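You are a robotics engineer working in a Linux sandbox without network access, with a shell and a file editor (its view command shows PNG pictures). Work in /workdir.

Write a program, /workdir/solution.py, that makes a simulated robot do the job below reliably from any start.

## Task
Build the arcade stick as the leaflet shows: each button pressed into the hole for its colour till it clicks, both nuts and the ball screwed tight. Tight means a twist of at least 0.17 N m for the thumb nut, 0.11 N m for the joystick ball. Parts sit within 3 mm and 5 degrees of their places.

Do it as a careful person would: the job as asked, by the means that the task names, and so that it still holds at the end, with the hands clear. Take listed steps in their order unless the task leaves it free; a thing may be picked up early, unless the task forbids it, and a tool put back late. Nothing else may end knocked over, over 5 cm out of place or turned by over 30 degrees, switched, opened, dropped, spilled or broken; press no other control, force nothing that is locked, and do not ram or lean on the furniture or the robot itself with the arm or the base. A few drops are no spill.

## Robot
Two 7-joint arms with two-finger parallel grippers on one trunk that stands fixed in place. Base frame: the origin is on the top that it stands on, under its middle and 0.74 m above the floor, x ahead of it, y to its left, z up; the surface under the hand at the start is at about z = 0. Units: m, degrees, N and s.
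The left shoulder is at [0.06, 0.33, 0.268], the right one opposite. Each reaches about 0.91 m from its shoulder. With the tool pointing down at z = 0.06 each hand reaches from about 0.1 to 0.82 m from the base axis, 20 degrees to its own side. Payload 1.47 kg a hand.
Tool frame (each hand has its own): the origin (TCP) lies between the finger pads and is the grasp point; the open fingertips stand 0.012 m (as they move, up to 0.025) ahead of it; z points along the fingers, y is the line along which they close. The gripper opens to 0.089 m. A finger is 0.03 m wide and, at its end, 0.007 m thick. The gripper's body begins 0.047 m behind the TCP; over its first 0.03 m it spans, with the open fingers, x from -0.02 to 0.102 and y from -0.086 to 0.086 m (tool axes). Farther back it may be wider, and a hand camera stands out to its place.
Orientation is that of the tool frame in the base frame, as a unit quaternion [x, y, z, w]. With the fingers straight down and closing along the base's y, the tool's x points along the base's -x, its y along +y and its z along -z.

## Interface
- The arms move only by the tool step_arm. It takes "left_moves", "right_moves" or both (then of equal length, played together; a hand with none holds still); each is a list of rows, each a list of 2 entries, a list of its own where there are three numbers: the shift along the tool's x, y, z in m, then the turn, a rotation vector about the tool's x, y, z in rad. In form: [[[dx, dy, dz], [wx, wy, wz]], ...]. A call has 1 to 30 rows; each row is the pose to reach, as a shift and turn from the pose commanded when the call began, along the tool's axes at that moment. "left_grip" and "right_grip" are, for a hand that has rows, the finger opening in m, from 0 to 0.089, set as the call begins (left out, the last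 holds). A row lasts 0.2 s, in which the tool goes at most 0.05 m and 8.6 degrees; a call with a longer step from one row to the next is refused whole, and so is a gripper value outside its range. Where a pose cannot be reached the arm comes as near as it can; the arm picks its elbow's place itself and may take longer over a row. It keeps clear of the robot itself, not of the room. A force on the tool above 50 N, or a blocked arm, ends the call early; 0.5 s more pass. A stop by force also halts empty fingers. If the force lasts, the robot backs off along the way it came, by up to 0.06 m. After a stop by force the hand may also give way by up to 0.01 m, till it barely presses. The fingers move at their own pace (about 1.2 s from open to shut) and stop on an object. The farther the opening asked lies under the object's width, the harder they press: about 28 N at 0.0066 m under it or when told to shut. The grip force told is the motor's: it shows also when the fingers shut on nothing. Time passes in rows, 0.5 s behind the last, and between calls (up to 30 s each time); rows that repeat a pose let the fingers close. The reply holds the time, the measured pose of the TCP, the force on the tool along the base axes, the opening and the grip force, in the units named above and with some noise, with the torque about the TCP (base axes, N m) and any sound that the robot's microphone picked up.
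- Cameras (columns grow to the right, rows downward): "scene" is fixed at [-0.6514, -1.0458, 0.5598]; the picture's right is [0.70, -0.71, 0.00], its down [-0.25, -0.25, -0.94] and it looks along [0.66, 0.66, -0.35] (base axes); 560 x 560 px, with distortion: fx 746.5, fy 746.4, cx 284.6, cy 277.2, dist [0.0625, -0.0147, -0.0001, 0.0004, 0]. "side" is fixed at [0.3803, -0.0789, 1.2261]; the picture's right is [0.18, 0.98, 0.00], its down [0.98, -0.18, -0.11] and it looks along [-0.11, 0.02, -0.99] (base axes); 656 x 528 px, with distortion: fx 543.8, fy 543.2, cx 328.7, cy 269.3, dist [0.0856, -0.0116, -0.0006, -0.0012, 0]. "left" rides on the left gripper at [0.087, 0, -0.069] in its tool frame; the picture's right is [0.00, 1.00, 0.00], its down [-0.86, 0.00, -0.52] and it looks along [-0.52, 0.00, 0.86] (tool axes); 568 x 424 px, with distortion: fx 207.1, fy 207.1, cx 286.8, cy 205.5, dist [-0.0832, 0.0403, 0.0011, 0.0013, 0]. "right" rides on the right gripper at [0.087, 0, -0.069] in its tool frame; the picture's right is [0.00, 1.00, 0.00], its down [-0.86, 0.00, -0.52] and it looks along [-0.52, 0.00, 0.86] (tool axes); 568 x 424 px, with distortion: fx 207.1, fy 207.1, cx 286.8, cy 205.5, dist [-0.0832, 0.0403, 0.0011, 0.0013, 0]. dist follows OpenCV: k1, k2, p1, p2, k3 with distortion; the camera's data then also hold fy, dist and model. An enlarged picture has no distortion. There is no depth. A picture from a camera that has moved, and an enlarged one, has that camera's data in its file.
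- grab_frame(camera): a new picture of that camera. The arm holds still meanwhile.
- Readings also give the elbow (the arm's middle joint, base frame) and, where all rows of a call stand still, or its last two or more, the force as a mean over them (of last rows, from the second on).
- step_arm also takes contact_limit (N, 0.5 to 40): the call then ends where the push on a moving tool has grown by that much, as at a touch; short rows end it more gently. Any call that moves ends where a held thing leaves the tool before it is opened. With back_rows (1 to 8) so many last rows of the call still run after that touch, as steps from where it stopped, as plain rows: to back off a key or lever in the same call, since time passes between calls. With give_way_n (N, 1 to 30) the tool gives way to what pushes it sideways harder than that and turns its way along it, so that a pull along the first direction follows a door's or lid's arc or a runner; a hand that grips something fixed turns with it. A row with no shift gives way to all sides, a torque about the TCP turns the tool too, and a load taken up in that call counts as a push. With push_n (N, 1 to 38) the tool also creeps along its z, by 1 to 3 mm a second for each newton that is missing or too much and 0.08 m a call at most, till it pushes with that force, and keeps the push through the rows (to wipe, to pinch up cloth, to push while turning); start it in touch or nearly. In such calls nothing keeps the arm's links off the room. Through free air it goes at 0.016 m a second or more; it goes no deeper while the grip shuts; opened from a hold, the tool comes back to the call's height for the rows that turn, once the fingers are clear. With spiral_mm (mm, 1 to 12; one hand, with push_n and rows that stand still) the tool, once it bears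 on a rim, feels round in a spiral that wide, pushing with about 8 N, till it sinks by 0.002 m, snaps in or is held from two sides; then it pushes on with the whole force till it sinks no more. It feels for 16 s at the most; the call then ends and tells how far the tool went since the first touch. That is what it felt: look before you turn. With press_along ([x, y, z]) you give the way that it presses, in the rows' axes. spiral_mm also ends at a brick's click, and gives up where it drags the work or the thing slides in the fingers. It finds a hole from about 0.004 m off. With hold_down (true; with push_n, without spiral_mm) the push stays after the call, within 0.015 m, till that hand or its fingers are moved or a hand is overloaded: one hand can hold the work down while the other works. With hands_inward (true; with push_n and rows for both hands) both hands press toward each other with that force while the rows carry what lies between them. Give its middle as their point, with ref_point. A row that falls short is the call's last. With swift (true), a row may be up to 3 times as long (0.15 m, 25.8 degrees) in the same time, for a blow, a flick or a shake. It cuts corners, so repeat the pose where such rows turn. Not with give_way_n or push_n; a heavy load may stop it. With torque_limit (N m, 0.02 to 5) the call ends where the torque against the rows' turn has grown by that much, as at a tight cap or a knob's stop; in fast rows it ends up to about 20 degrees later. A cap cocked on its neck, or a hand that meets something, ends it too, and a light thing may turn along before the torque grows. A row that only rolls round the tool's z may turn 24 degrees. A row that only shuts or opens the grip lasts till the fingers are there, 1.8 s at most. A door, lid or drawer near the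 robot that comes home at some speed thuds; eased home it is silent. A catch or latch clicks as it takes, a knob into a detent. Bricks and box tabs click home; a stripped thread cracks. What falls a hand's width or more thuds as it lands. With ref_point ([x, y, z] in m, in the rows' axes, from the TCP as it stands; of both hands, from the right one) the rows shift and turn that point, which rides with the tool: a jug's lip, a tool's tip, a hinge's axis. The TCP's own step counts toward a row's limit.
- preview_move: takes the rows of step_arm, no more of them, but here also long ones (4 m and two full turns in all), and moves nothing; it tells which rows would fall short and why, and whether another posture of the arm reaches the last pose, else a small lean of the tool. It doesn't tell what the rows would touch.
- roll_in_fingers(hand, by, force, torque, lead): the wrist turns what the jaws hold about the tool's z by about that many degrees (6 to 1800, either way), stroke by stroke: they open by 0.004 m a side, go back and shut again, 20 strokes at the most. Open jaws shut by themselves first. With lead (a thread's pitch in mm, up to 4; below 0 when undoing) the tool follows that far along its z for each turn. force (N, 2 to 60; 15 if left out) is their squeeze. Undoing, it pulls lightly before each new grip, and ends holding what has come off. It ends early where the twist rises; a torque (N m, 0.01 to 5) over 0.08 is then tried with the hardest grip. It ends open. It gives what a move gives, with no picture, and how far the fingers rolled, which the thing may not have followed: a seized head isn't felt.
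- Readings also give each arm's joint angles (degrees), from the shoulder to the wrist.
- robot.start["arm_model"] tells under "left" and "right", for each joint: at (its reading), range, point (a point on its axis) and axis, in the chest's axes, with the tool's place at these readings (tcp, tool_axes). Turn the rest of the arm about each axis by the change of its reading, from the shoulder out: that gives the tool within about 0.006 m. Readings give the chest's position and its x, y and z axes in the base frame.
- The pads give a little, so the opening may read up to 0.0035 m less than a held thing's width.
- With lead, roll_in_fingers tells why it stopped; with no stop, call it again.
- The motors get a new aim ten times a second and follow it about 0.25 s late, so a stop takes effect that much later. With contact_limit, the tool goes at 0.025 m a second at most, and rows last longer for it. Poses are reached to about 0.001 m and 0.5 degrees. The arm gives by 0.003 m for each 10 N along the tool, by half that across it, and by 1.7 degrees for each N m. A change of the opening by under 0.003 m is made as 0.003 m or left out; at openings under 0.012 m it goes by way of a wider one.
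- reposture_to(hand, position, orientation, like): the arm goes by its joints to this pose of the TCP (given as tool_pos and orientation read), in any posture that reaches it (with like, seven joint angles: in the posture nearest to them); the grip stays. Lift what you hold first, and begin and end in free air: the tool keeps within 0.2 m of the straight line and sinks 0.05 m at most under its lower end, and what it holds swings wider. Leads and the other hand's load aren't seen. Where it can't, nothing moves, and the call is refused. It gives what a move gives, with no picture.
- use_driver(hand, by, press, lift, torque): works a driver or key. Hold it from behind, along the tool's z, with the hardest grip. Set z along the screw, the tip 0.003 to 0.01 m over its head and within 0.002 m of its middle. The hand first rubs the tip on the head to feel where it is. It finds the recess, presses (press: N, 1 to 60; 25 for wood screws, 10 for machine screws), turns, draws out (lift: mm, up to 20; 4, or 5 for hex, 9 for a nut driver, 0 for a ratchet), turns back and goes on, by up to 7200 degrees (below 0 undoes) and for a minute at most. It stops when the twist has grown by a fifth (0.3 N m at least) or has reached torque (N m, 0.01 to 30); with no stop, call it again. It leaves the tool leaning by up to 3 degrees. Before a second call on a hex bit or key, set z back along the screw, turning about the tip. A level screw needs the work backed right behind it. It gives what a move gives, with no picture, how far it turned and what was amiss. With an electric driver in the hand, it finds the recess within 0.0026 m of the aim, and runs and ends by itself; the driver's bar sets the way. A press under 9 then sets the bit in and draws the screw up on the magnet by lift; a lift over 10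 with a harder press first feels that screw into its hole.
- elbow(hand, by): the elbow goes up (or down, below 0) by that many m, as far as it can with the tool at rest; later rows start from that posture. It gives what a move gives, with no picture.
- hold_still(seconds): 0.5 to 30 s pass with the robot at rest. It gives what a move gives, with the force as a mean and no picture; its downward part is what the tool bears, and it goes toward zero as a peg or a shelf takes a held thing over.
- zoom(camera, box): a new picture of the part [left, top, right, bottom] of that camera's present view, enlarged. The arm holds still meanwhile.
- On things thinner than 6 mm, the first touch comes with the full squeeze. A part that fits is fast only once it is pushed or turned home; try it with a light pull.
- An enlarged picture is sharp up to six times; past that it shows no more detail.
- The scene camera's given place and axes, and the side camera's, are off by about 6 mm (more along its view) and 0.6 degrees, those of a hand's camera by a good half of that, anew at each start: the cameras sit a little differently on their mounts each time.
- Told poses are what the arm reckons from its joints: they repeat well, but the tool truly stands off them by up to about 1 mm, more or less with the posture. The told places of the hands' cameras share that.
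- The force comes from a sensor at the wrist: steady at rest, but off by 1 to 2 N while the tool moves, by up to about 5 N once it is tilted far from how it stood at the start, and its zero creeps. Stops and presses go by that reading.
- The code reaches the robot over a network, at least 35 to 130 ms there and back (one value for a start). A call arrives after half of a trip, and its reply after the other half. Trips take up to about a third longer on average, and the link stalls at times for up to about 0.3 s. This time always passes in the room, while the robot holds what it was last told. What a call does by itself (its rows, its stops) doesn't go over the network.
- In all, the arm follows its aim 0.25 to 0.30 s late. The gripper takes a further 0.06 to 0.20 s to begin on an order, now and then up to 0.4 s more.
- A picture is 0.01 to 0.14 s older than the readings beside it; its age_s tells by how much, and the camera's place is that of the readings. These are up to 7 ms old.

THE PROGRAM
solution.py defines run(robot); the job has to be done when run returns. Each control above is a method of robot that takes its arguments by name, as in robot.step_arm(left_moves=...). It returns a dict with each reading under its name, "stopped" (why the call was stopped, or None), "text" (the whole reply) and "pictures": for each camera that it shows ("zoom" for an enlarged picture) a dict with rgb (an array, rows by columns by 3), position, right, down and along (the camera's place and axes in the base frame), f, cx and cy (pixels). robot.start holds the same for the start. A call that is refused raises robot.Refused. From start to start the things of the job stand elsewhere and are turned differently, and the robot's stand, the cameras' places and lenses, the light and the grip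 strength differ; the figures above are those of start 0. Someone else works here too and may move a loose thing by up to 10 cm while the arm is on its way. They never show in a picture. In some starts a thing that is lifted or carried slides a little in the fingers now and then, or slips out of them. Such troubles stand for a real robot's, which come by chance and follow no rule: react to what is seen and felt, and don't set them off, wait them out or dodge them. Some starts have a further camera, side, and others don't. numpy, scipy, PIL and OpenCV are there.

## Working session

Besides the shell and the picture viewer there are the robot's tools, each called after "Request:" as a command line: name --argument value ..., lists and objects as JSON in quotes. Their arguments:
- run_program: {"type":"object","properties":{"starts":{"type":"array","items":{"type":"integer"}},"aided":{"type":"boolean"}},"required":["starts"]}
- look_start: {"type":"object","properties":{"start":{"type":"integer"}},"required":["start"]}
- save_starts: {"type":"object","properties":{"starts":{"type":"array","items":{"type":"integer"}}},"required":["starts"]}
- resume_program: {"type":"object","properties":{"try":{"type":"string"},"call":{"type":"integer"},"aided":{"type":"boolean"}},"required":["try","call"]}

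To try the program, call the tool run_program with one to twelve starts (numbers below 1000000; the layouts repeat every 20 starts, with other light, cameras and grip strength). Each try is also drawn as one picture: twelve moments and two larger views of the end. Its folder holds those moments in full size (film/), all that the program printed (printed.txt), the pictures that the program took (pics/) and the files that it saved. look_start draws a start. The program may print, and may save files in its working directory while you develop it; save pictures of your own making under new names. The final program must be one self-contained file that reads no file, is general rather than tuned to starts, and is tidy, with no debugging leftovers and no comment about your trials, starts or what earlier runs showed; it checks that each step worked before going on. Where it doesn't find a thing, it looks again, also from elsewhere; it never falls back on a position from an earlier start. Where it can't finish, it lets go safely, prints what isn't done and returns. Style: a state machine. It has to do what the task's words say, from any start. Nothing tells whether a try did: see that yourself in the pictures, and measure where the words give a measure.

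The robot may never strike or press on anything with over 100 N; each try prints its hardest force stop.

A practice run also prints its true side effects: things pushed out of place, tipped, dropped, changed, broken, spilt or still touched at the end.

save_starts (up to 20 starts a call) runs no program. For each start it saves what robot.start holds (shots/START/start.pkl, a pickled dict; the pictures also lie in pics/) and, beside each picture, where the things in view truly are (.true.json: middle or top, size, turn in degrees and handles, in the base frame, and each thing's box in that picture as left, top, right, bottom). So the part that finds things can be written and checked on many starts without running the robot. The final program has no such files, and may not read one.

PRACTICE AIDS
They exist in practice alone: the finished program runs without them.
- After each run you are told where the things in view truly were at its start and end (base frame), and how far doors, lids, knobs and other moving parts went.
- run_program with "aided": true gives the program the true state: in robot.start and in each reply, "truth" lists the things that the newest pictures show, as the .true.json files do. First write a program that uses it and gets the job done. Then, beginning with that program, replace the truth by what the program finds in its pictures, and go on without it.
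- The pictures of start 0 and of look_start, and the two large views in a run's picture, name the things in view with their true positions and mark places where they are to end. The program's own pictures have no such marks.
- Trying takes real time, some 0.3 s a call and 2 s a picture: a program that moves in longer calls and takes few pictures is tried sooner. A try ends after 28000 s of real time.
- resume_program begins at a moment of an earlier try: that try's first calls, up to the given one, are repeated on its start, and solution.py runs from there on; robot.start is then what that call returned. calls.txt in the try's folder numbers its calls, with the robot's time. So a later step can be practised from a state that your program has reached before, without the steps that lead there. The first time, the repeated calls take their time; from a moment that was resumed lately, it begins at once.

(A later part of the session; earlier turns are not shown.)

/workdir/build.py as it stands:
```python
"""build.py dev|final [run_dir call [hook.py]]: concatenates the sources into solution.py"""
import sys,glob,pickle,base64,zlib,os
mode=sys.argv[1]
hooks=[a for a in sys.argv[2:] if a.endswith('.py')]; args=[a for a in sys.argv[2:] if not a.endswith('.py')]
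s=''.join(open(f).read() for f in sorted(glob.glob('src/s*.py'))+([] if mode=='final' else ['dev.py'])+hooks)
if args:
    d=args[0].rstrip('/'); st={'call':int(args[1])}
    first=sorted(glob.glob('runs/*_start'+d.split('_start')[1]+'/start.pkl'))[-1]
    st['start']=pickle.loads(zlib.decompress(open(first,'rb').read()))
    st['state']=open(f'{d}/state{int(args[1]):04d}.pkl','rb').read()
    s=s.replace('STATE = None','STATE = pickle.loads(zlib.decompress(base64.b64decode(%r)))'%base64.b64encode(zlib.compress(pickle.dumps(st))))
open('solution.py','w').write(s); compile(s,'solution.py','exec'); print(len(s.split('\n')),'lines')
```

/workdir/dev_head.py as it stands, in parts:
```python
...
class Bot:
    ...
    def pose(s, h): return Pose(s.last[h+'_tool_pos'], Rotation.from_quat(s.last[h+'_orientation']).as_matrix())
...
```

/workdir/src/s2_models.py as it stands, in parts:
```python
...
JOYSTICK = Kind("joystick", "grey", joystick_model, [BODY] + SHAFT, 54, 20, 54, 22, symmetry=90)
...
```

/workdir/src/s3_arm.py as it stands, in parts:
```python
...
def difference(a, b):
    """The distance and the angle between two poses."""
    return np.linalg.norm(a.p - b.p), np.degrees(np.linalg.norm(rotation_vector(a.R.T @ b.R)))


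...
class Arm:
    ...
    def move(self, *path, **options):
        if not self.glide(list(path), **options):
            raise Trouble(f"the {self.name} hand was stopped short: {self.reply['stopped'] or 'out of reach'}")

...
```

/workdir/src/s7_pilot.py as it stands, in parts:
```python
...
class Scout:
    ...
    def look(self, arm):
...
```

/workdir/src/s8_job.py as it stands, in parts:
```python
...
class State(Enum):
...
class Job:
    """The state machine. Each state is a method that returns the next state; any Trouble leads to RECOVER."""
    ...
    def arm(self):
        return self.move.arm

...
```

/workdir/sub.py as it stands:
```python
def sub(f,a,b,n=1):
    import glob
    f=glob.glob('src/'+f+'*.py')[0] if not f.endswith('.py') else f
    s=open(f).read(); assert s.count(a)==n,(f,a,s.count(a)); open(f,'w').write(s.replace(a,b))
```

```bash
cd /workdir && cat dev.py lg.sh ver.py sub.py t10.py; grep -n "== " runs/050_start147/log.txt | tail -30
```

```text
# ---- development wrapper (not part of the final program)
import pickle, base64, zlib, traceback, io, sys, time
STATE = None
class Logged:
    def __init__(s, robot):
        s._r = robot; s.Refused = robot.Refused; s.start = dict(robot.start); s.n = 0; s.f = open('log.txt', 'w'); s.t = s.start.get('t', 0)
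        if STATE:
            first = STATE['start']; s.n = STATE['call']
            s.start = {**first, **{k: v for k, v in s.start.items() if k != 'pictures'}, 'pictures': first['pictures']}
        global LOG; LOG = s
    def note(s, *a):
        print(*a, file=s.f); s.f.flush()
    def __getattr__(s, name):
        def call(**k):
            s.n += 1
            h = k.get('hand') or k.get('camera') or ('left' if 'left_moves' in k else 'right')
            opts = ' '.join(f"{a.replace('left_', '').replace('right_', '').replace('contact_limit', 'lim')}={round(b, 4) if isinstance(b, float) else b}" for a, b in k.items() if a not in ('hand', 'camera', 'left_moves', 'right_moves', 'position', 'orientation', 'like', 'box'))
            try: r = getattr(s._r, name)(**k)
            except s.Refused as e:
                s.note(f'#{s.n} {name} {h} REFUSED {e}'); raise
            s.t = r.get('t', s.t)
            if name in ('grab_frame', 'zoom'):
                p = dict(r['pictures']['zoom' if name == 'zoom' else h]); del p['rgb']; p['hand'] = h; p['width'] = s.last[h+'_width']
                s.note(f'#{s.n} {name[:4]} {h[0]}')
                PICS[s.n] = p
                cv2.imwrite(f'p{s.n:04d}.jpg', r['pictures']['zoom' if name == 'zoom' else h]['rgb'][..., ::-1], [cv2.IMWRITE_JPEG_QUALITY, 97, cv2.IMWRITE_JPEG_SAMPLING_FACTOR, cv2.IMWRITE_JPEG_SAMPLING_FACTOR_444])
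                return r
            extra = [l for l in r['text'].split('\n') if not l.startswith(('left_', 'right_', 'chest', 't:', 'stops so far', 'left joints', 'right joints'))]
            if h+'_tool_pos' in r:
                s.last = r
                f = lambda v, d: ','.join(f'{x:.{d}f}' for x in v)
                s.note(f"#{s.n} {s.t:.0f}s {name[:4]} {h[0]} {opts} p {f(np.array(r[h+'_tool_pos'])*1e3, 1)} q {f(r[h+'_joint angles'], 0)} F {f(r[h+'_ft_force'], 0)} w {r[h+'_width']*1e3:.1f}/{r[h+'_finger_force']:.0f}", *[e.replace('the force on the tool changed by as much as was asked', 'TOUCH').split('; the commanded pose')[0] for e in (extra or [r['stopped'] or ''])])
            else: s.note(f'#{s.n} {name[:4]} {h[0]}', *[e for e in extra if 'every row is in reach' not in e])
            return r
        return call
PICS = {}
def note(*a): LOG.note('>>', *a)
np.set_printoptions(suppress=True)
def mm(p): return np.round(np.asarray(p)*1e3, 1)
def show(T): return f'{mm(T.p)} yaw {T.yaw:.1f} tilt {T.tilt:.1f}'
_fit_model = fit_model
def fit_model(model, guess, views, *a, **k):
    f = _fit_model(model, guess, views, *a, **k); who = sys._getframe(1).f_code.co_name
    who = sys._getframe(3).f_code.co_name if who == '<genexpr>' else who
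    if who not in ('identify', 'find_plate', 'find_case', 'lying_poses'):
        name = next((kind.name for kind in KIT if kind.model is model), 'case')
        note(f' fit {who} {name} {show(f.pose)} moved {mm(guess.inverse()(f.pose.p))} sup {f.support:.2f} n {f.count}')
    return f
_add = Scene.add
def add(self, part):
    note(' add', part.kind.name, show(part.pose)); _add(self, part)
Scene.add = add
class Saver(pickle.Pickler):
    def persistent_id(s, o):
        if isinstance(o, Kind): return ('kind', o.name)
        if isinstance(o, type) and o.__module__ == __name__ and globals().get(o.__name__) is o: return ('g', o.__name__)
        if isinstance(o, Logged): return ('robot',)
        if isinstance(o, View): return ('lens', next(a.name for a in JOB.arms if a.lens is o))
        if isinstance(o, Grid): return ('grid',)
        if any(o is a.reply for a in JOB.arms): return ('reply',)
        if o is JOB.scene.room and o is not None: return ('none',)
class Loader(pickle.Unpickler):
    def persistent_load(s, i):
        return {'kind': lambda: next(k for k in KIT if k.name == i[1]), 'g': lambda: globals()[i[1]], 'robot': lambda: LOG, 'none': lambda: None, 'reply': lambda: LOG.start,
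                'lens': lambda: View(LOG.start['pictures'][i[1]], OPEN), 'grid': lambda: Scene([]).grid}[i[0]]()
def logged_state(name, method):
    def state(self):
        extra = ''
        if name == 'approach': extra = f'{self.kind.name} {self.arm.name} cost {self.move.cost:.1f} seats {self.move.seats} stance {self.move.grasp.stance.angles[2]}/{self.move.grasp.stance.angles[4]} from {show(self.move.start)} to {show(self.move.goal)}'
        if name in ('press', 'thread', 'check', 'recover', 'tighten') and self.grip is not None: extra = f'foot {mm(self.target.inverse()(self.held.p))}'
        LOG.note(f'== {name.upper()} after #{LOG.n} {extra}')
        b = io.BytesIO(); Saver(b).dump(self); open(f'state{LOG.n:04d}.pkl', 'wb').write(zlib.compress(b.getvalue(), 1)) if name in ('choose', 'align', 'recover', 'tighten', 'approach', 'insert', 'press', 'thread', 'pick', 'search', 'carry', 'make_room') and not SAVED.get(LOG.n) else None
        SAVED[LOG.n] = SAVED.get(LOG.n) or name in ('choose', 'recover')
        try: return method(self)
        except Trouble as e: LOG.note('!! TROUBLE', name, e); raise
    return state
SAVED = {}
for _s in State:
    if hasattr(Job, _s.name.lower()): setattr(Job, _s.name.lower(), logged_state(_s.name.lower(), getattr(Job, _s.name.lower())))
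def run(robot):
    global JOB
    r = Logged(robot); r.last = r.start
    if not STATE:
        st = {k: v for k, v in robot.start.items() if k != 'truth'}; st['pictures'] = {h: {**st['pictures'][h], 'rgb': st['pictures'][h]['rgb']*0} for h in ('left', 'right')}
        open('start.pkl', 'wb').write(zlib.compress(pickle.dumps(st)))
    try:
        if STATE: JOB = Loader(io.BytesIO(zlib.decompress(STATE['state']))).load()
        else: JOB = Job(r)
        HOOK(JOB)
        JOB.run()
    except Exception: print(traceback.format_exc()[-900:]); r.note(traceback.format_exc())
    finally:
        pickle.dump(PICS, open('pics.pkl', 'wb'))
        if JOB.scene.case is not None: pickle.dump(({a.name: (a.mount, a.gains) for a in JOB.arms}, (JOB.scene.case.p, JOB.scene.case.R)), open('cal.pkl', 'wb'))
        print(f'calls {r.n} time {r.t:.0f}s cpu {time.process_time():.0f}s hues', JOB.scout.hues)
def HOOK(job): pass
#!/bin/bash
# lg.sh run from to : log between call numbers, without picture lines
awk -v a=$2 -v b=$3 '/^#[0-9]+/{n=substr($1,2)+0} n>=a && n<=b' runs/$1/log.txt | grep -v -E "^#[0-9]+ prev [lr]$" | awk '/^#[0-9]+ (grab|zoom) [lr]$/{printf "%s%s ", $1, substr($2,1,1); next} {print}' | cut -c1-${4:-200}
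import sys, re, glob, os
from mont import mont
files, labels = [], []
for d in sys.argv[1:]:
    L = open(d + '/log.txt').read().split('\n')
    snaps = sum('snap' in l for l in L if l.startswith('#'))
    tw = [re.sub(r'.*?(torque=\S+).*', r'\1', l) for l in L if l.startswith('#') and 'twist' in l]
    ball = [l for l in L if 'fit check ball' in l]
    print(d, 'snaps', snaps, 'twists', tw, ball[-1][19:] if ball else None)
    ps = sorted(glob.glob(d + '/p[0-9]*.jpg'))
    files.append(ps[-1]); labels.append(d.split('start')[-1])
mont(files, 'my/a.png', 3, 0.7, labels)
def sub(f,a,b,n=1):
    import glob
    f=glob.glob('src/'+f+'*.py')[0] if not f.endswith('.py') else f
    s=open(f).read(); assert s.count(a)==n,(f,a,s.count(a)); open(f,'w').write(s.replace(a,b))
exec(open('off.py').read())
import time
cases = [('050_start142', [220, 223, 226], (368, 316)), ('050_start147', [184, 208, 218], (363, 136)), ('050_start147', [208, 218], (358, 105)), ('050_start142', [179], (297, 333))]
ims, labels = [], []
for run, ns, near in cases:
    case = cal(run)[2]
    vs = [cview(run, n) for n in ns]
    t = time.time()
    f = find_fallen(JOYSTICK, vs, np.array([*near, 30]) * MM, [(case, CASE_HULL)])
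    print(run, ns, f'{time.time() - t:.1f}s', show(f.pose), (round(f.support, 2), f.count))
    for n, v in zip(ns, vs):
        g = fit_model(joystick_model, f.pose, [v], lying_freedom(JOYSTICK, f.pose), 6 * MM, [(case, CASE_HULL)]); print('   ', n, show(g.pose), round(g.support, 2), g.count)
        ims.append(dfit(v, JOYSTICK, f.pose)); labels.append(n)
mont(ims, 'my/a.png', 3, 0.7, labels)
117:== MAKE_ROOM after #90 
118:== CHOOSE after #90 
119:== APPROACH after #90 board left cost 0.5 seats True stance 0/0 from [482.1 465.1   5.5] yaw 86.7 tilt 4.8 to [299.1   9.2  11. ] yaw -90.3 tilt 0.0
124:== LOCATE after #94 
132:== PICK after #98 
138:== CARRY after #102 
145:== RECOVER after #106 foot [-275.4   -4.7   27.1]
148:== SEARCH after #108 
159:== CHOOSE after #115 
160:== APPROACH after #115 board left cost 1.6 seats True stance 0/0 from [308.3 272.9  28.1] yaw 19.8 tilt 0.2 to [299.1   9.2  11. ] yaw -90.3 tilt 0.0
165:== LOCATE after #119 
174:== PICK after #124 
180:== CARRY after #128 
184:== ALIGN after #131 
191:== INSERT after #135 
193:== CHECK after #136 foot [-0.   0.  -0.1]
198:== CHOOSE after #139 
199:== APPROACH after #139 joystick left cost 0.8 seats True stance 0/0 from [436.2  89.2  -1.2] yaw -169.8 tilt 0.0 to [291.4 134.3   8.4] yaw 89.7 tilt 0.0
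206:== LOCATE after #145 
217:== PICK after #153 
223:== CARRY after #157 
230:== RECOVER after #161 foot [-29.4 -66.6  50.2]
233:== SEARCH after #163 
256:== CHOOSE after #184 
257:== APPROACH after #184 joystick right cost 10.1 seats True stance 0/0 from [363.  135.7  32.9] yaw 180.0 tilt 71.8 to [291.4 134.3   8.4] yaw -90.3 tilt 0.0
264:== LOCATE after #190 
275:== PICK after #196 
278:== RECOVER after #197 
280:== SEARCH after #198 
494:== STOP after #411 
```

```bash
cd /workdir && python3 - <<'E'
from sub import sub
sub('s8','''        kind, part = self.kind, self.part
        self.scout.look(self.arm)
''','''        kind, part = self.kind, self.part
        enough = FALLEN_SUPPORT if kind is JOYSTICK and part.pose.tilt > 20 else 0.5
        self.scout.look(self.arm)
''')
sub('s8','if fit.support > 0.5 and difference(fit.pose, part.pose)[1] > 90:','if fit.support > enough and difference(fit.pose, part.pose)[1] > 90:')
sub('s8','''        if fit.support > 0.5:
            self.arm.move((fit.pose @ self.move''','''        if fit.support > enough:
            self.arm.move((fit.pose @ self.move''')
sub('s8','if fit.support <= 0.5:','if fit.support <= enough:')
sub('s7','if fit.support > 0.3 and fit.count','if fit.support > FALLEN_SUPPORT and fit.count')
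sub('s7','''LOOKOUT_Z = 0.33
''','''LOOKOUT_Z = 0.33
FALLEN_SUPPORT = 0.3  # few edges show of a black part that lies among black ones
''')
E
cat > h_stop.py <<'E'

def HOOK(job):
    choose = Job.choose
    Job.choose = lambda self: State.DONE if len(self.scene.seated) >= STOP_AT else choose(self)
STOP_AT = 2
E
python3 build.py dev runs/050_start147 163 h_stop.py
```

```text
2579 lines
```

Request:
resume_program --try "runs/050_start147" --call 163 --aided true

```text
start 147: the program ran to its end; ended at 330 s after 79 calls; force stops 0; side effects: none; picture: runs/051_start147/film.png
truly, at the start (base frame, m): circuit board middle [0.481, 0.465, 0.014], turned 87.0 degrees; joystick unit middle [0.434, 0.092, 0.039], turned -170.0 degrees; button panel middle [0.247, 0.396, 0.026], turned -98.0 degrees; shaft sleeve middle [0.257, -0.298, 0.015], turned 140.0 degrees; dust washer middle [0.449, -0.382, 0.019], turned -92.0 degrees; thumb nut middle [0.267, -0.251, 0.007], turned -134.0 degrees; thumb nut middle [0.156, -0.128, 0.007], turned -85.0 degrees; orange arcade button middle [0.53, -0.112, 0.015], turned -134.0 degrees; teal arcade button middle [0.141, 0.047, 0.015], turned 120.0 degrees; white arcade button middle [0.308, -0.381, 0.015], turned 178.0 degrees; purple arcade button middle [0.522, -0.002, 0.015], turned 49.0 degrees; teal arcade button middle [0.099, -0.03, 0.015], turned 141.0 degrees; purple arcade button middle [0.264, -0.187, 0.015], turned -63.0 degrees; orange arcade button middle [0.193, -0.218, 0.015], turned -167.0 degrees; white arcade button middle [0.383, -0.265, 0.015], turned -74.0 degrees; start button middle [0.368, -0.202, 0.015], turned 140.0 degrees
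truly, at the end (base frame, m): circuit board middle [0.298, -0.072, 0.018], turned -85.0 degrees; joystick unit middle [0.28, 0.052, 0.047], turned -85.0 degrees; button panel middle [0.247, 0.396, 0.026], turned -98.0 degrees; shaft sleeve middle [0.257, -0.298, 0.015], turned 140.0 degrees; dust washer middle [0.449, -0.382, 0.019], turned -92.0 degrees; thumb nut middle [0.267, -0.251, 0.007], turned -134.0 degrees; thumb nut middle [0.156, -0.128, 0.007], turned -85.0 degrees; orange arcade button middle [0.53, -0.112, 0.015], turned -134.0 degrees; teal arcade button middle [0.141, 0.047, 0.015], turned 120.0 degrees; white arcade button middle [0.308, -0.381, 0.015], turned 178.0 degrees; purple arcade button middle [0.522, -0.002, 0.015], turned 49.0 degrees; teal arcade button middle [0.099, -0.03, 0.015], turned 141.0 degrees; purple arcade button middle [0.264, -0.192, 0.015], turned -59.0 degrees; orange arcade button middle [0.193, -0.218, 0.015], turned -167.0 degrees; white arcade button middle [0.383, -0.265, 0.015], turned -74.0 degrees; start button middle [0.368, -0.202, 0.015], turned 140.0 degrees
calls 242 time 330s cpu 42s hues ['orange', 'teal', 'grey', 'purple', 'teal', 'purple', 'orange', 'grey']
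```

```bash
cd /workdir && ./lg.sh 051_start147 160 250 190
```

```text
#165 198s step l  p 358.6,111.3,199.6 q 28,-18,7,140,3,57,-15 F 0,0,0 w 65.7/0 
#166 200s repo l  p 358.1,105.0,200.3 q 36,-17,1,139,0,58,-0 F 0,0,-0 w 65.7/0 
#167g #168z #169z #170z #171z #172z #173 207s repo l  p 358.0,104.7,199.9 q 36,-17,1,139,0,58,120 F 0,0,-0 w 65.7/0 
#174g #175z >>  add start button [ 367.4 -207.5   -2. ] yaw 0.0 tilt 0.0
#176z #177z #178z #179z #180z #181z #182z #183 217s repo l  p 358.2,104.7,199.6 q 37,-17,0,139,0,58,-120 F 0,0,0 w 65.7/0 
#184g #185z >>  fit find_fallen joystick [362.8 136.2  31.9] yaw 179.5 tilt 71.5 moved [3.3 0.5 4. ] sup 0.48 n 155
>>  fit find_fallen joystick [362.8 136.2  31.9] yaw 179.4 tilt 71.4 moved [-3.  -3.5 -4.2] sup 0.49 n 156
>>  fit find_fallen joystick [373.6 144.5  41.5] yaw 78.8 tilt 90.4 moved [-6.5  4.2 -5.5] sup 0.25 n 66
>>  fit find_fallen joystick [364.7 147.6  35.8] yaw -169.7 tilt 76.1 moved [-3.   3.1 -4.6] sup 0.20 n 61
>>  fit find_fallen joystick [316.  117.1  17.4] yaw -49.6 tilt 26.2 moved [-3.1 -1.1  1.6] sup 0.10 n 33
>>  fit find_fallen joystick [354.7 143.7  28.3] yaw 116.0 tilt 58.9 moved [ 2.9  3.  -1.2] sup 0.10 n 24
>>  fit find_fallen joystick [336.3 152.3  36.8] yaw 93.4 tilt 92.3 moved [-1.8 -1.4  0.4] sup 0.15 n 35
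>>  fit find_fallen joystick [312.4 101.7  19.5] yaw -27.0 tilt 9.6 moved [6.4 7.6 6.4] sup 0.10 n 31
>>  fit find_fallen joystick [361.7 136.   30.8] yaw -179.5 tilt 69.4 moved [-7.5 -3.3 -2.3] sup 0.45 n 145
>>  fit find_fallen joystick [362.6 136.   30.7] yaw 179.8 tilt 70.7 moved [ 4.9 -6.5  5.2] sup 0.51 n 158
>>  fit find_fallen joystick [336.5 150.5  29.1] yaw -91.6 tilt 90.1 moved [ 5.9  1.8 -3.2] sup 0.21 n 39
>>  fit find_fallen joystick [340.7 146.1  12.3] yaw -89.8 tilt 11.1 moved [ 3.8  6.7 -1.7] sup 0.16 n 49
>>  fit find_fallen joystick [304.8 137.1   6.9] yaw 93.3 tilt 11.2 moved [ 3.2 -2.9 -7.5] sup 0.26 n 71
>>  fit find_fallen joystick [299.4 135.9  16.9] yaw -2.1 tilt 20.5 moved [ 11.5 -12.8   1.3] sup 0.18 n 46
>>  fit find_fallen joystick [362.8 136.2  31.9] yaw 179.3 tilt 71.5 moved [ 3.1 -3.5  9.3] sup 0.49 n 157
>>  fit find_fallen joystick [303.7 132.5  21.4] yaw 83.7 tilt 51.9 moved [ 4.6 -1.8 -3.5] sup 0.15 n 40
>>  fit find_fallen joystick [304.  133.4  16.5] yaw 83.8 tilt 32.0 moved [ 0.6 -2.1 -5.4] sup 0.13 n 37
>>  fit find_fallen joystick [292.9 140.3   7.5] yaw -1.0 tilt 6.7 moved [ 1.7 -4.3 -7.3] sup 0.27 n 61
>>  fit find_fallen joystick [302.5 140.7   0.6] yaw 0.6 tilt 8.6 moved [ 4.6 -4.  -7.4] sup 0.33 n 78
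>>  fit find_fallen joystick [302.7  56.8   6.7] yaw -86.4 tilt 16.0 moved [15.2 -3.2 -8.3] sup 0.15 n 38
>>  fit find_fallen joystick [308.2  56.4   3.8] yaw -87.5 tilt 13.0 moved [  3.9   2.2 -10.6] sup 0.18 n 47
>>  fit find_fallen joystick [294.1 135.1  14.4] yaw 8.2 tilt 23.1 moved [ 6.1 -8.3 -4.7] sup 0.18 n 43
>>  fit find_fallen joystick [362.8 136.2  31.9] yaw 179.5 tilt 71.5 moved [2.3 0.5 0.1] sup 0.48 n 155
>>  fit find_fallen joystick [310.2  64.9  16. ] yaw -73.6 tilt 52.7 moved [11.2  4.3 -4.5] sup 0.24 n 54
>>  fit find_fallen joystick [362.8 136.2  31.9] yaw 179.4 tilt 71.5 moved [2.3 4.5 0.1] sup 0.48 n 155
>>  fit find_fallen joystick [362.2 137.1  14.2] yaw -172.2 tilt 28.0 moved [-5.8  6.6 -2.4] sup 0.19 n 60
>>  fit find_fallen joystick [349.1 143.4  33.7] yaw 34.7 tilt 72.9 moved [-0.5  2.7 -3.2] sup 0.24 n 73
>>  fit find_fallen joystick [339.6 140.9  31.4] yaw 55.8 tilt 71.0 moved [ 3.4 -5.9  2.1] sup 0.16 n 32
>>  fit find_fallen joystick [350.  142.5  35.8] yaw 31.0 tilt 71.6 moved [-2.2  3.1 -1.6] sup 0.12 n 36
>>  fit find_fallen joystick [362.8 136.2  32. ] yaw 179.7 tilt 71.5 moved [-4.6  6.9 -6.8] sup 0.48 n 154
>>  fit find_fallen joystick [335.3 131.7  38.1] yaw 40.1 tilt 79.7 moved [ -4.4 -10.2  -0.7] sup 0.12 n 30
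>>  fit find_fallen joystick [362.8 136.2  31.9] yaw 179.5 tilt 71.5 moved [-5.   4.5 -7.6] sup 0.48 n 155
>>  fit find_fallen joystick [355.7 143.5  29.2] yaw 18.5 tilt 62.3 moved [ 0.7  2.9 -3.1] sup 0.22 n 67
>>  fit find_fallen joystick [309.8 147.4  35.2] yaw 31.9 tilt 62.3 moved [-2.9 -2.   2.5] sup 0.11 n 30
>>  fit find_fallen joystick [379.  140.9  48.2] yaw 34.6 tilt 102.8 moved [-13.2   3.8  -6.9] sup 0.25 n 67
>>  fit find_fallen joystick [346.2 125.3  36.3] yaw 159.7 tilt 91.6 moved [-1.3  2.5 -0.9] sup 0.16 n 39
>>  add joystick [362.6 136.   30.7] yaw 179.8 tilt 70.7
== CHOOSE after #185 
== APPROACH after #185 joystick left cost 7.1 seats False stance 0/0 from [362.6 136.   30.7] yaw 179.8 tilt 70.7 to [470. 560.   0.] yaw 89.7 tilt 0.0
#186 236s step l grip=0.029 p 358.2,104.7,199.6 q 37,-17,0,139,0,58,-120 F 0,0,0 w 28.5/0 
#187 241s repo l  p 309.7,129.4,199.8 q 47,-42,2,163,-25,44,64 F 0,-0,-0 w 28.5/0 
#189 243s step l  p 300.9,136.4,155.4 q 44,-40,3,170,-28,36,67 F 0,0,-0 w 28.5/0 
== LOCATE after #189 
#190g #191z #192z >>  fit locate joystick [362.9 135.   32.6] yaw 179.8 tilt 71.9 moved [-1.9  1.   0.3] sup 0.93 n 100
#193 248s step l lim=8 p 300.9,135.6,101.4 q 33,-29,12,173,-38,20,79 F 0,0,-0 w 28.5/0 
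#194z >>  fit locate joystick [363.1 134.8  33.3] yaw 179.8 tilt 71.9 moved [-0.8  0.2  0. ] sup 0.86 n 185
== PICK after #194 
#195 251s step l lim=6 p 301.2,135.2,67.4 q 17,-20,24,172,-54,11,94 F 0,0,0 w 28.5/0 
#196 252s step l grip=0.0 p 301.1,135.4,67.3 q 17,-20,24,172,-55,10,93 F 0,0,-0 w 8.7/28 
#197 254s step l lim=12 p 300.8,135.5,79.1 q 24,-23,18,173,-47,14,86 F 0,0,-2 w 8.7/28 
#198z >>  fit measure_grip joystick [362.5 134.8  44.8] yaw 179.5 tilt 71.8 moved [ 0.6 -0.1  0.1] sup 0.94 n 87
== CARRY after #198 
#200 259s step l  p 273.8,288.0,112.4 q 35,-50,-29,173,-26,57,13 F 0,-0,-1 w 8.7/28 
#201 264s step l  p 290.5,467.7,112.6 q 21,-49,-55,163,-46,60,-26 F 0,0,-2 w 8.7/28 
#202 269s step l  p 470.5,546.7,83.3 q 109,-27,-117,134,-84,68,-41 F 0,-0,-2 w 8.7/28 
== SET_DOWN after #202 
#203 270s step l lim=4 p 470.7,546.3,69.9 q 110,-30,-118,133,-87,70,-39 F 1,-1,0 w 8.7/28 stopped in row 1 (left hand): TOUCH
#204 272s step l grip=0.0207 p 470.4,546.5,69.8 q 110,-30,-118,133,-87,70,-40 F 0,-0,-0 w 20.7/0 
#205 274s step l  p 470.8,546.5,149.9 q 96,-14,-104,134,-72,64,-52 F 0,-0,-1 w 21.3/0 
== SEARCH after #205 
#207 276s step l  p 431.8,525.5,199.7 q 108,22,-120,144,-38,44,-76 F 0,0,-0 w 21.3/0 
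#208 279s repo l  p 470.8,559.3,200.4 q -18,2,-12,120,0,59,-0 F 0,0,0 w 21.3/0 
#209g #210z #211z >>  add joystick [469.9 558.7   0.1] yaw -0.8 tilt 0.0
== CHOOSE after #211 
== APPROACH after #211 joystick left cost 0.1 seats True stance 0/0 from [469.9 558.7   0.1] yaw -90.8 tilt 0.0 to [291.4 134.3   8.4] yaw 89.7 tilt 0.0
#213 284s step l  p 426.6,534.9,199.8 q -18,-8,-11,130,-2,58,1 F 0,0,0 w 21.3/0 
#214 286s step l grip=0.074 p 426.7,535.0,199.7 q -18,-8,-11,130,-2,58,2 F 0,0,0 w 73.5/0 
#215 288s repo l  p 426.4,534.7,199.4 q -28,-8,-1,130,-0,58,60 F 0,0,0 w 73.5/0 
#217 290s step l  p 470.1,558.6,132.1 q -28,7,-2,125,0,48,60 F 0,0,0 w 73.5/0 
== LOCATE after #217 
#218g #219z #220z >>  fit locate joystick [470.4 559.    1. ] yaw -91.0 tilt 0.0 moved [-0.3  0.5  0.9] sup 0.94 n 102
#221 295s step l lim=8 p 470.3,558.7,77.9 q -27,13,-2,128,1,39,60 F 0,-0,0 w 73.5/0 
#222z >>  fit locate joystick [470.3 558.9   0.7] yaw -91.0 tilt 0.0 moved [ 0.1 -0.1 -0.3] sup 0.91 n 195
== PICK after #222 
#223 298s step l lim=6 p 470.1,558.7,41.9 q -27,18,-2,129,1,34,59 F 0,0,0 w 73.5/0 
#224 300s step l grip=0.0 p 470.2,558.6,42.2 q -27,18,-2,129,1,34,59 F -0,-0,1 w 54.0/27 
#225 301s step l lim=12 p 469.4,558.8,54.6 q -27,16,-2,128,1,36,59 F 0,0,-1 w 54.0/27 
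#226z >>  fit measure_grip joystick [469.5 559.5  13.3] yaw -90.8 tilt 0.5 moved [-0.7  0.1  0.7] sup 0.79 n 81
== CARRY after #226 
#228 307s step l  p 269.4,368.3,76.5 q -10,-41,-1,179,-1,42,-3 F -0,-0,0 w 54.0/27 
#229 311s step l  p 289.9,137.9,63.2 q 37,-14,3,163,1,30,-51 F -1,7,1 w 54.0/28 
== ALIGN after #229 
#230 312s step l  p 289.9,137.9,63.2 q 37,-14,3,163,1,30,-51 F -1,7,1 w 54.0/27 
#231g #232z >>  fit measure_grip joystick [290.1 140.   16.8] yaw 89.2 tilt 4.8 moved [ 2.8 -0.1 -5.1] sup 0.59 n 53
>>  fit measure_case case [300.4  45.7  -1.3] yaw -90.4 tilt 0.0 moved [ 3.6  1.4 -1.3] sup 0.09 n 16
>>  fit measure_case case [202.8 153.7  -0.2] yaw -95.1 tilt 0.0 moved [-3.9  3.3 -0.2] sup 0.12 n 14
>>  fit measure_case case [213.9 154.8   0.4] yaw -90.8 tilt 0.0 moved [-5.1 -5.7  0.4] sup 0.07 n 8
>>  fit measure_case case [242.  140.8   0.5] yaw -89.7 tilt 0.0 moved [8.8 2.5 0.5] sup 0.10 n 13
>>  fit measure_case case [266.5 138.2   0.6] yaw -92.8 tilt 0.0 moved [11.2  7.   0.6] sup 0.12 n 14
>>  fit measure_case case [280.3 144.1   0.1] yaw -85.6 tilt 0.0 moved [5.3 0.8 0.1] sup 0.34 n 40
>>  fit measure_case case [292.9 135.2  -0.8] yaw -94.4 tilt 0.0 moved [14.1 -6.5 -0.8] sup 0.12 n 14
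>>  fit measure_case case [319.5 149.2   0. ] yaw -90.3 tilt 0.0 moved [0. 0. 0.] sup 0.00 n 0
>>  fit measure_case case [338.2 135.6  -1.3] yaw -86.7 tilt 0.0 moved [13.4 -1.2 -1.3] sup 0.16 n 19
>>  fit measure_case case [365.  157.7  -0.8] yaw -87.0 tilt 0.0 moved [-8.8  5.5 -0.8] sup 0.13 n 15
>>  fit measure_case case [379.3 144.7   0.1] yaw -85.5 tilt 0.0 moved [ 4.1 -0.2  0.1] sup 0.15 n 19
>>  fit measure_case case [399.7 151.   -0. ] yaw -97.6 tilt 0.0 moved [-2.3  0.2 -0. ] sup 0.06 n 7
>>  fit measure_case case [196.  126.9   0.1] yaw -91.8 tilt 0.0 moved [ 3.  -3.4  0.1] sup 0.12 n 15
>>  fit measure_case case [208.2 128.9   0.4] yaw -85.6 tilt 0.0 moved [  0.9 -11.2   0.4] sup 0.14 n 20
>>  fit measure_case case [240.1 140.7   0.3] yaw -88.3 tilt 0.0 moved [-11.1   0.6   0.3] sup 0.13 n 16
>>  fit measure_case case [261.9 138.    0.3] yaw -89.6 tilt 0.0 moved [-8.5  2.4  0.3] sup 0.09 n 11
>>  fit measure_case case [280.3 143.9   0.2] yaw -85.6 tilt 0.0 moved [-14.5   0.8   0.2] sup 0.34 n 39
>>  fit measure_case case [291.3 135.1  -0.1] yaw -95.0 tilt 0.0 moved [-5.8 -8.2 -0.1] sup 0.12 n 15
>>  fit measure_case case [323.3 129.6   0.2] yaw -96.7 tilt 0.0 moved [-0.5  3.9  0.2] sup 0.10 n 10
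>>  fit measure_case case [338.3 134.5  -0.9] yaw -86.9 tilt 0.0 moved [-5.5 -1.1 -0.9] sup 0.14 n 16
>>  fit measure_case case [365.2 128.1  -0.4] yaw -85.7 tilt 0.0 moved [ 0.8  5.8 -0.4] sup 0.17 n 20
>>  fit measure_case case [380.4 133.3  -0.1] yaw -85.6 tilt 0.0 moved [-4.5  1.  -0.1] sup 0.15 n 19
>>  fit measure_case case [394.2 135.9  -0. ] yaw -93.4 tilt 0.0 moved [-7.1 -5.2 -0. ] sup 0.04 n 5
>>  fit measure_case case [199.  109.7   0.7] yaw -95.8 tilt 0.0 moved [ 0.2 -0.3  0.7] sup 0.12 n 15
>>  fit measure_case case [211.5 109.1   0.9] yaw -86.7 tilt 0.0 moved [ 0.7 -7.8  0.9] sup 0.13 n 19
>>  fit measure_case case [239.7 109.6  -0.1] yaw -86.5 tilt 0.0 moved [ 0.   0.4 -0.1] sup 0.12 n 15
>>  fit measure_case case [258.8 109.3  -1.2] yaw -86.7 tilt 0.0 moved [ 0.2 -0.5 -1.2] sup 0.12 n 13
>>  fit measure_case case [284.5 109.7   0.1] yaw -91.1 tilt 0.0 moved [-0.4  5.2  0.1] sup 0.11 n 12
>>  fit measure_case case [299.3 109.3   0. ] yaw -90.3 tilt 0.0 moved [0. 0. 0.] sup 0.00 n 0
>>  fit measure_case case [319.7  98.9   0.1] yaw -97.6 tilt 0.0 moved [10.3  0.4  0.1] sup 0.05 n 4
>>  fit measure_case case [339.1  96.    0.1] yaw -85.9 tilt 0.0 moved [13.  -0.2  0.1] sup 0.15 n 14
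>>  fit measure_case case [365.5 112.1   0.4] yaw -85.6 tilt 0.0 moved [-3.2  6.1  0.4] sup 0.16 n 19
>>  fit measure_case case [381.6 113.9   0.3] yaw -85.5 tilt 0.0 moved [-5.1  2.2  0.3] sup 0.16 n 21
>>  fit measure_case case [395.3 110.8  -0.3] yaw -95.1 tilt 0.0 moved [-2.1 -4.  -0.3] sup 0.04 n 5
>>  fit measure_case case [196.9  87.7   0.2] yaw -95.2 tilt 0.0 moved [ 2.2 -2.2  0.2] sup 0.10 n 13
>>  fit measure_case case [212.1  84.9   0.9] yaw -85.8 tilt 0.0 moved [ 4.9 -7.1  0.9] sup 0.16 n 25
>>  fit measure_case case [241.4  88.5   0.2] yaw -87.6 tilt 0.0 moved [1.1 2.2 0.2] sup 0.11 n 15
>>  fit measure_case case [260.6  88.7  -0.2] yaw -86.9 tilt 0.0 moved [ 0.8  1.4 -0.2] sup 0.11 n 12
>>  fit measure_case case [284.3  91.    0.1] yaw -85.6 tilt 0.0 moved [-1.7  5.1  0.1] sup 0.35 n 34
>>  fit measure_case case [299.2  89.3   0. ] yaw -90.3 tilt 0.0 moved [0. 0. 0.] sup 0.00 n 0
>>  fit measure_case case [319.2  89.2   0. ] yaw -90.3 tilt 0.0 moved [0. 0. 0.] sup 0.00 n 0
>>  fit measure_case case [340.2  82.6  -0.1] yaw -85.9 tilt 0.0 moved [ 6.4  1.  -0.1] sup 0.20 n 20
>>  fit measure_case case [367.7  84.4   0.4] yaw -85.6 tilt 0.0 moved [4.5 8.5 0.4] sup 0.22 n 26
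>>  fit measure_case case [383.9  85.8   0.1] yaw -85.6 tilt 0.0 moved [3.  4.8 0.1] sup 0.18 n 24
>>  fit measure_case case [392.7  82.5  -0.3] yaw -94.6 tilt 0.0 moved [ 6.2 -6.5 -0.3] sup 0.06 n 9
>>  fit measure_case case [193.7  70.7  -0.4] yaw -86.3 tilt 0.0 moved [-0.9 -5.4 -0.4] sup 0.20 n 30
>>  fit measure_case case [213.1  71.4   0.9] yaw -85.8 tilt 0.0 moved [-1.6 -6.   0.9] sup 0.18 n 28
>>  fit measure_case case [241.8  74.1   0.2] yaw -85.8 tilt 0.0 moved [-4.5  2.7  0.2] sup 0.21 n 27
>>  fit measure_case case [261.3  75.4  -0.1] yaw -87.0 tilt 0.0 moved [-5.9  2.2 -0.1] sup 0.14 n 16
>>  fit measure_case case [283.8  74.9   0.1] yaw -91.4 tilt 0.0 moved [-5.6  4.7  0.1] sup 0.13 n 13
>>  fit measure_case case [299.1  69.3   0. ] yaw -90.3 tilt 0.0 moved [0. 0. 0.] sup 0.00 n 0
>>  fit measure_case case [319.1  69.2   0. ] yaw -90.3 tilt 0.0 moved [0. 0. 0.] sup 0.00 n 0
>>  fit measure_case case [340.1  82.6  -0.2] yaw -85.8 tilt 0.0 moved [-13.6   1.   -0.2] sup 0.19 n 19
>>  fit measure_case case [369.6  67.6  -0.4] yaw -85.4 tilt 0.0 moved [ 1.3 10.6 -0.4] sup 0.19 n 23
>>  fit measure_case case [385.3  68.7   0. ] yaw -85.4 tilt 0.0 moved [0.1 6.2 0. ] sup 0.17 n 23
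>>  fit measure_case case [388.8  67.9  -0.5] yaw -89.5 tilt 0.0 moved [  0.9 -10.2  -0.5] sup 0.08 n 11
>>  fit measure_case case [194.   43.5   0.4] yaw -95.8 tilt 0.0 moved [ 6.3 -4.9  0.4] sup 0.11 n 14
>>  fit measure_case case [215.2  39.9  -0.6] yaw -95.8 tilt 0.0 moved [ 9.8 -3.7 -0.6] sup 0.12 n 16
>>  fit measure_case case [244.   40.3   0.4] yaw -85.4 tilt 0.0 moved [9.2 5.1 0.4] sup 0.16 n 20
>>  fit measure_case case [263.8  43.1   0.7] yaw -88.0 tilt 0.0 moved [6.4 4.8 0.7] sup 0.08 n 10
>>  fit measure_case case [283.9  44.    0.5] yaw -90.5 tilt 0.0 moved [5.3 5.  0.5] sup 0.15 n 20
>>  fit measure_case case [309.1  45.6  -0.1] yaw -86.8 tilt 0.0 moved [ 3.6 10.2 -0.1] sup 0.15 n 16
>>  fit measure_case case [310.2  46.3   0.8] yaw -89.1 tilt 0.0 moved [ 2.9 -8.8  0.8] sup 0.12 n 12
>>  fit measure_case case [341.7  50.2   1.1] yaw -86.4 tilt 0.0 moved [-1.2  2.8  1.1] sup 0.19 n 22
>>  fit measure_case case [369.6  53.4   0.7] yaw -85.0 tilt 0.0 moved [-4.5 10.6  0.7] sup 0.12 n 15
>>  fit measure_case case [374.7  54.9  -0.7] yaw -92.3 tilt 0.0 moved [-6.1 -4.3 -0.7] sup 0.08 n 11
>>  fit measure_case case [389.9  41.5  -0.5] yaw -92.0 tilt 0.0 moved [ 7.2 -9.  -0.5] sup 0.07 n 9
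>>  fit measure_case case [197.   32.5   0.3] yaw -93.5 tilt 0.0 moved [-2.7 -1.8  0.3] sup 0.11 n 14
>>  fit measure_case case [217.   39.    0.1] yaw -94.0 tilt 0.0 moved [-9.3 -1.9  0.1] sup 0.11 n 16
>>  fit measure_case case [233.5  37.7  -0.2] yaw -92.0 tilt 0.0 moved [-8.1 -5.3 -0.2] sup 0.10 n 13
>>  fit measure_case case [264.2  22.7  -0. ] yaw -92.6 tilt 0.0 moved [ 6.8  5.4 -0. ] sup 0.10 n 12
>>  fit measure_case case [289.4  25.1   0.1] yaw -85.6 tilt 0.0 moved [ 4.2 10.5  0.1] sup 0.37 n 43
>>  fit measure_case case [301.8  26.   -0. ] yaw -85.8 tilt 0.0 moved [ 3.2  2.9 -0. ] sup 0.10 n 10
>>  fit measure_case case [313.9  25.8  -0.9] yaw -93.1 tilt 0.0 moved [ 3.4 -4.9 -0.9] sup 0.09 n 9
>>  fit measure_case case [344.1  29.7  -0.9] yaw -87.6 tilt 0.0 moved [-0.7  5.2 -0.9] sup 0.10 n 11
>>  fit measure_case case [359.2  26.4  -0.7] yaw -91.6 tilt 0.0 moved [ 2.5  0.4 -0.7] sup 0.10 n 12
>>  fit measure_case case [376.6  28.1  -0. ] yaw -91.1 tilt 0.0 moved [ 0.8 -2.2 -0. ] sup 0.08 n 11
>>  fit measure_case case [393.3  26.7  -0.2] yaw -93.9 tilt 0.0 moved [ 2.  -5.6 -0.2] sup 0.06 n 7
>>  fit measure_case case [195.7  13.2  -1.4] yaw -86.1 tilt 0.0 moved [-3.4 -3.  -1.4] sup 0.17 n 20
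>>  fit measure_case case [229.8  -1.9  -0.7] yaw -85.4 tilt 0.0 moved [11.6 11.1 -0.7] sup 0.20 n 24
>>  fit measure_case case [236.4  14.4   1.4] yaw -86.2 tilt 0.0 moved [-4.8 -2.4  1.4] sup 0.15 n 21
>>  fit measure_case case [265.5  20.7  -0.1] yaw -77.9 tilt 0.0 moved [-11.3   6.7  -0.1] sup 0.10 n 12
>>  fit measure_case case [289.4  25.1   0.1] yaw -85.6 tilt 0.0 moved [-15.8  10.6   0.1] sup 0.37 n 43
>>  fit measure_case case [291.1   2.4   0.2] yaw -85.7 tilt 0.0 moved [ 6.9 -7.6  0.2] sup 0.31 n 37
>>  fit measure_case case [309.7  12.4  -0.6] yaw -95.0 tilt 0.0 moved [-3.2 -9.1 -0.6] sup 0.07 n 7
>>  fit measure_case case [333.5   7.6   0.4] yaw -92.4 tilt 0.0 moved [ 1.5 -5.2  0.4] sup 0.07 n 8
>>  fit measure_case case [367.3   8.8  -0.2] yaw -85.4 tilt 0.0 moved [ 0.1  8.6 -0.2] sup 0.15 n 18
>>  fit measure_case case [375.8   9.1   0.4] yaw -91.3 tilt 0.0 moved [-0.2 -2.9  0.4] sup 0.07 n 9
>>  fit measure_case case [393.    9.3  -0.3] yaw -89.9 tilt 0.0 moved [-0.6 -5.7 -0.3] sup 0.13 n 16
>>  fit measure_case case [195.  -12.5  -0.7] yaw -88.9 tilt 0.0 moved [ 2.3 -3.7 -0.7] sup 0.14 n 15
>>  fit measure_case case [230.6 -18.9  -0.7] yaw -85.7 tilt 0.0 moved [ 8.6 12.  -0.7] sup 0.15 n 18
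>>  fit measure_case case [237.3 -18.5   0.1] yaw -85.4 tilt 0.0 moved [ 8.1 -1.3  0.1] sup 0.17 n 21
>>  fit measure_case case [257.8 -17.7   0.1] yaw -86.7 tilt 0.0 moved [ 7.2 -0.8  0.1] sup 0.16 n 19
>>  fit measure_case case [292.2 -11.5   0.1] yaw -85.6 tilt 0.0 moved [ 0.8 13.6  0.1] sup 0.38 n 45
>>  fit measure_case case [292.2 -11.5   0.1] yaw -85.6 tilt 0.0 moved [ 0.8 -6.4  0.1] sup 0.38 n 45
>>  fit measure_case case [309.9 -11.7  -0.1] yaw -89.3 tilt 0.0 moved [ 0.9 -8.7 -0.1] sup 0.11 n 12
>>  fit measure_case case [340.1  -8.1   1.5] yaw -85.6 tilt 0.0 moved [-2.9  1.5  1.5] sup 0.17 n 19
>>  fit measure_case case [367.5  -5.8   0.1] yaw -85.9 tilt 0.0 moved [-5.3  8.8  0.1] sup 0.15 n 17
>>  fit measure_case case [375.1  -6.5   0.7] yaw -92.2 tilt 0.0 moved [-4.6 -3.6  0.7] sup 0.06 n 7
>>  fit measure_case case [398.2 -15.6   0.1] yaw -87.5 tilt 0.0 moved [ 4.3 -0.4  0.1] sup 0.09 n 10
>>  fit measure_case case [200.5 -39.7  -1. ] yaw -85.5 tilt 0.0 moved [ 9.5  2.1 -1. ] sup 0.29 n 23
>>  fit measure_case case [237.3 -21.9  -0.1] yaw -85.6 tilt 0.0 moved [-8.5 18.7 -0.1] sup 0.20 n 24
>>  fit measure_case case [238.9 -37.3  -0. ] yaw -85.4 tilt 0.0 moved [ 6.9  0.4 -0. ] sup 0.33 n 37
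>>  fit measure_case case [260.8 -35.5  -0.1] yaw -85.5 tilt 0.0 moved [ 5.   2.3 -0.1] sup 0.29 n 31
>>  fit measure_case case [294.2 -32.9   0.1] yaw -85.4 tilt 0.0 moved [ 2.2 15.7  0.1] sup 0.69 n 74
>>  fit measure_case case [294.3 -32.9   0.1] yaw -85.4 tilt 0.0 moved [ 2.2 -4.2  0.1] sup 0.66 n 71
>>  fit measure_case case [316.2 -31.   -0.1] yaw -85.4 tilt 0.0 moved [ 0.1 -2.3 -0.1] sup 0.38 n 36
>>  fit measure_case case [342.  -29.8   1.4] yaw -85.4 tilt 0.0 moved [-1.1  3.5  1.4] sup 0.28 n 31
>>  fit measure_case case [369.4 -27.2   0.6] yaw -85.4 tilt 0.0 moved [-4.  10.8  0.6] sup 0.23 n 27
>>  fit measure_case case [388.8 -25.7   0.5] yaw -85.6 tilt 0.0 moved [-5.6 10.3  0.5] sup 0.22 n 25
>>  fit measure_case case [400.1 -25.3  -0.2] yaw -86.7 tilt 0.0 moved [-6.   1.6 -0.2] sup 0.15 n 16
>>  fit measure_case case [198.8 -50.8   0.4] yaw -87.2 tilt 0.0 moved [0.7 0.5 0.4] sup 0.22 n 15
>>  fit measure_case case [238.8 -49.8   0.1] yaw -86.0 tilt 0.0 moved [-0.6 20.4  0.1] sup 0.23 n 21
>>  fit measure_case case [240.1 -49.6  -0.1] yaw -85.2 tilt 0.0 moved [-0.8  1.7 -0.1] sup 0.28 n 26
>>  fit measure_case case [259.  -35.8   0.2] yaw -85.5 tilt 0.0 moved [-14.7   0.6   0.2] sup 0.30 n 32
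>>  fit measure_case case [294.5 -32.7  -0.2] yaw -85.4 tilt 0.0 moved [-18.   16.   -0.2] sup 0.56 n 61
>>  fit measure_case case [297.5 -44.3  -2. ] yaw -85.1 tilt 0.0 moved [-6.5 -0.9 -2. ] sup 0.43 n 40
>>  fit measure_case case [318.6 -57.6  -0. ] yaw -85.5 tilt 0.0 moved [ 6.8  0.3 -0. ] sup 0.15 n 10
>>  fit measure_case case [344.1 -56.1   1.8] yaw -85.5 tilt 0.0 moved [5.2 5.7 1.8] sup 0.18 n 13
>>  fit measure_case case [370.5 -39.5   0.1] yaw -85.6 tilt 0.0 moved [-11.6  12.    0.1] sup 0.15 n 14
>>  fit measure_case case [390.  -37.8   0.2] yaw -85.7 tilt 0.0 moved [-13.4  11.5   0.2] sup 0.13 n 12
>>  fit measure_case case [392.1 -49.3   0.1] yaw -92.4 tilt 0.0 moved [-2.  -6.3  0.1] sup 0.07 n 5
== CARRY after #232 
#234 323s step l  p 279.2,53.2,68.7 q 42,-6,9,155,9,28,-42 F 0,-0,-1 w 54.0/28 
== ALIGN after #234 
#235 324s step l  p 279.4,53.2,68.9 q 42,-6,9,155,9,28,-42 F 0,-0,-1 w 54.0/28 
#236g #237z >>  fit measure_grip joystick [278.9  48.5  21.2] yaw 95.1 tilt 3.8 moved [-2.9  0.3 -1.2] sup 0.81 n 86
>>  fit measure_case case [294.3 -32.5   0.2] yaw -85.5 tilt 0.0 moved [-0.4  0.1  0.2] sup 0.97 n 151
#238 325s step l  p 280.6,53.7,67.7 q 41,-5,10,153,3,31,-36 F 0,-0,-1 w 54.0/28 
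== INSERT after #238 
#239 327s step l lim=5 p 279.8,53.3,56.4 q 41,-3,10,153,2,28,-36 F 0,-0,1 w 54.0/28 stopped in row 2 (left hand): TOUCH
== CHECK after #239 foot [0.1 0.2 0.3]
#240 328s step l grip=0.066 p 279.8,53.3,56.4 q 41,-3,10,153,2,28,-36 F 0,-0,0 w 65.7/0 
#241 330s step l  p 279.4,53.6,136.7 q 42,-16,10,149,5,45,-38 F 0,-0,-0 w 65.7/0 
#242z >>  fit check joystick [279.4  51.7   8.8] yaw 94.8 tilt 0.0 moved [0.1 0.2 0.6] sup 0.83 n 75
```

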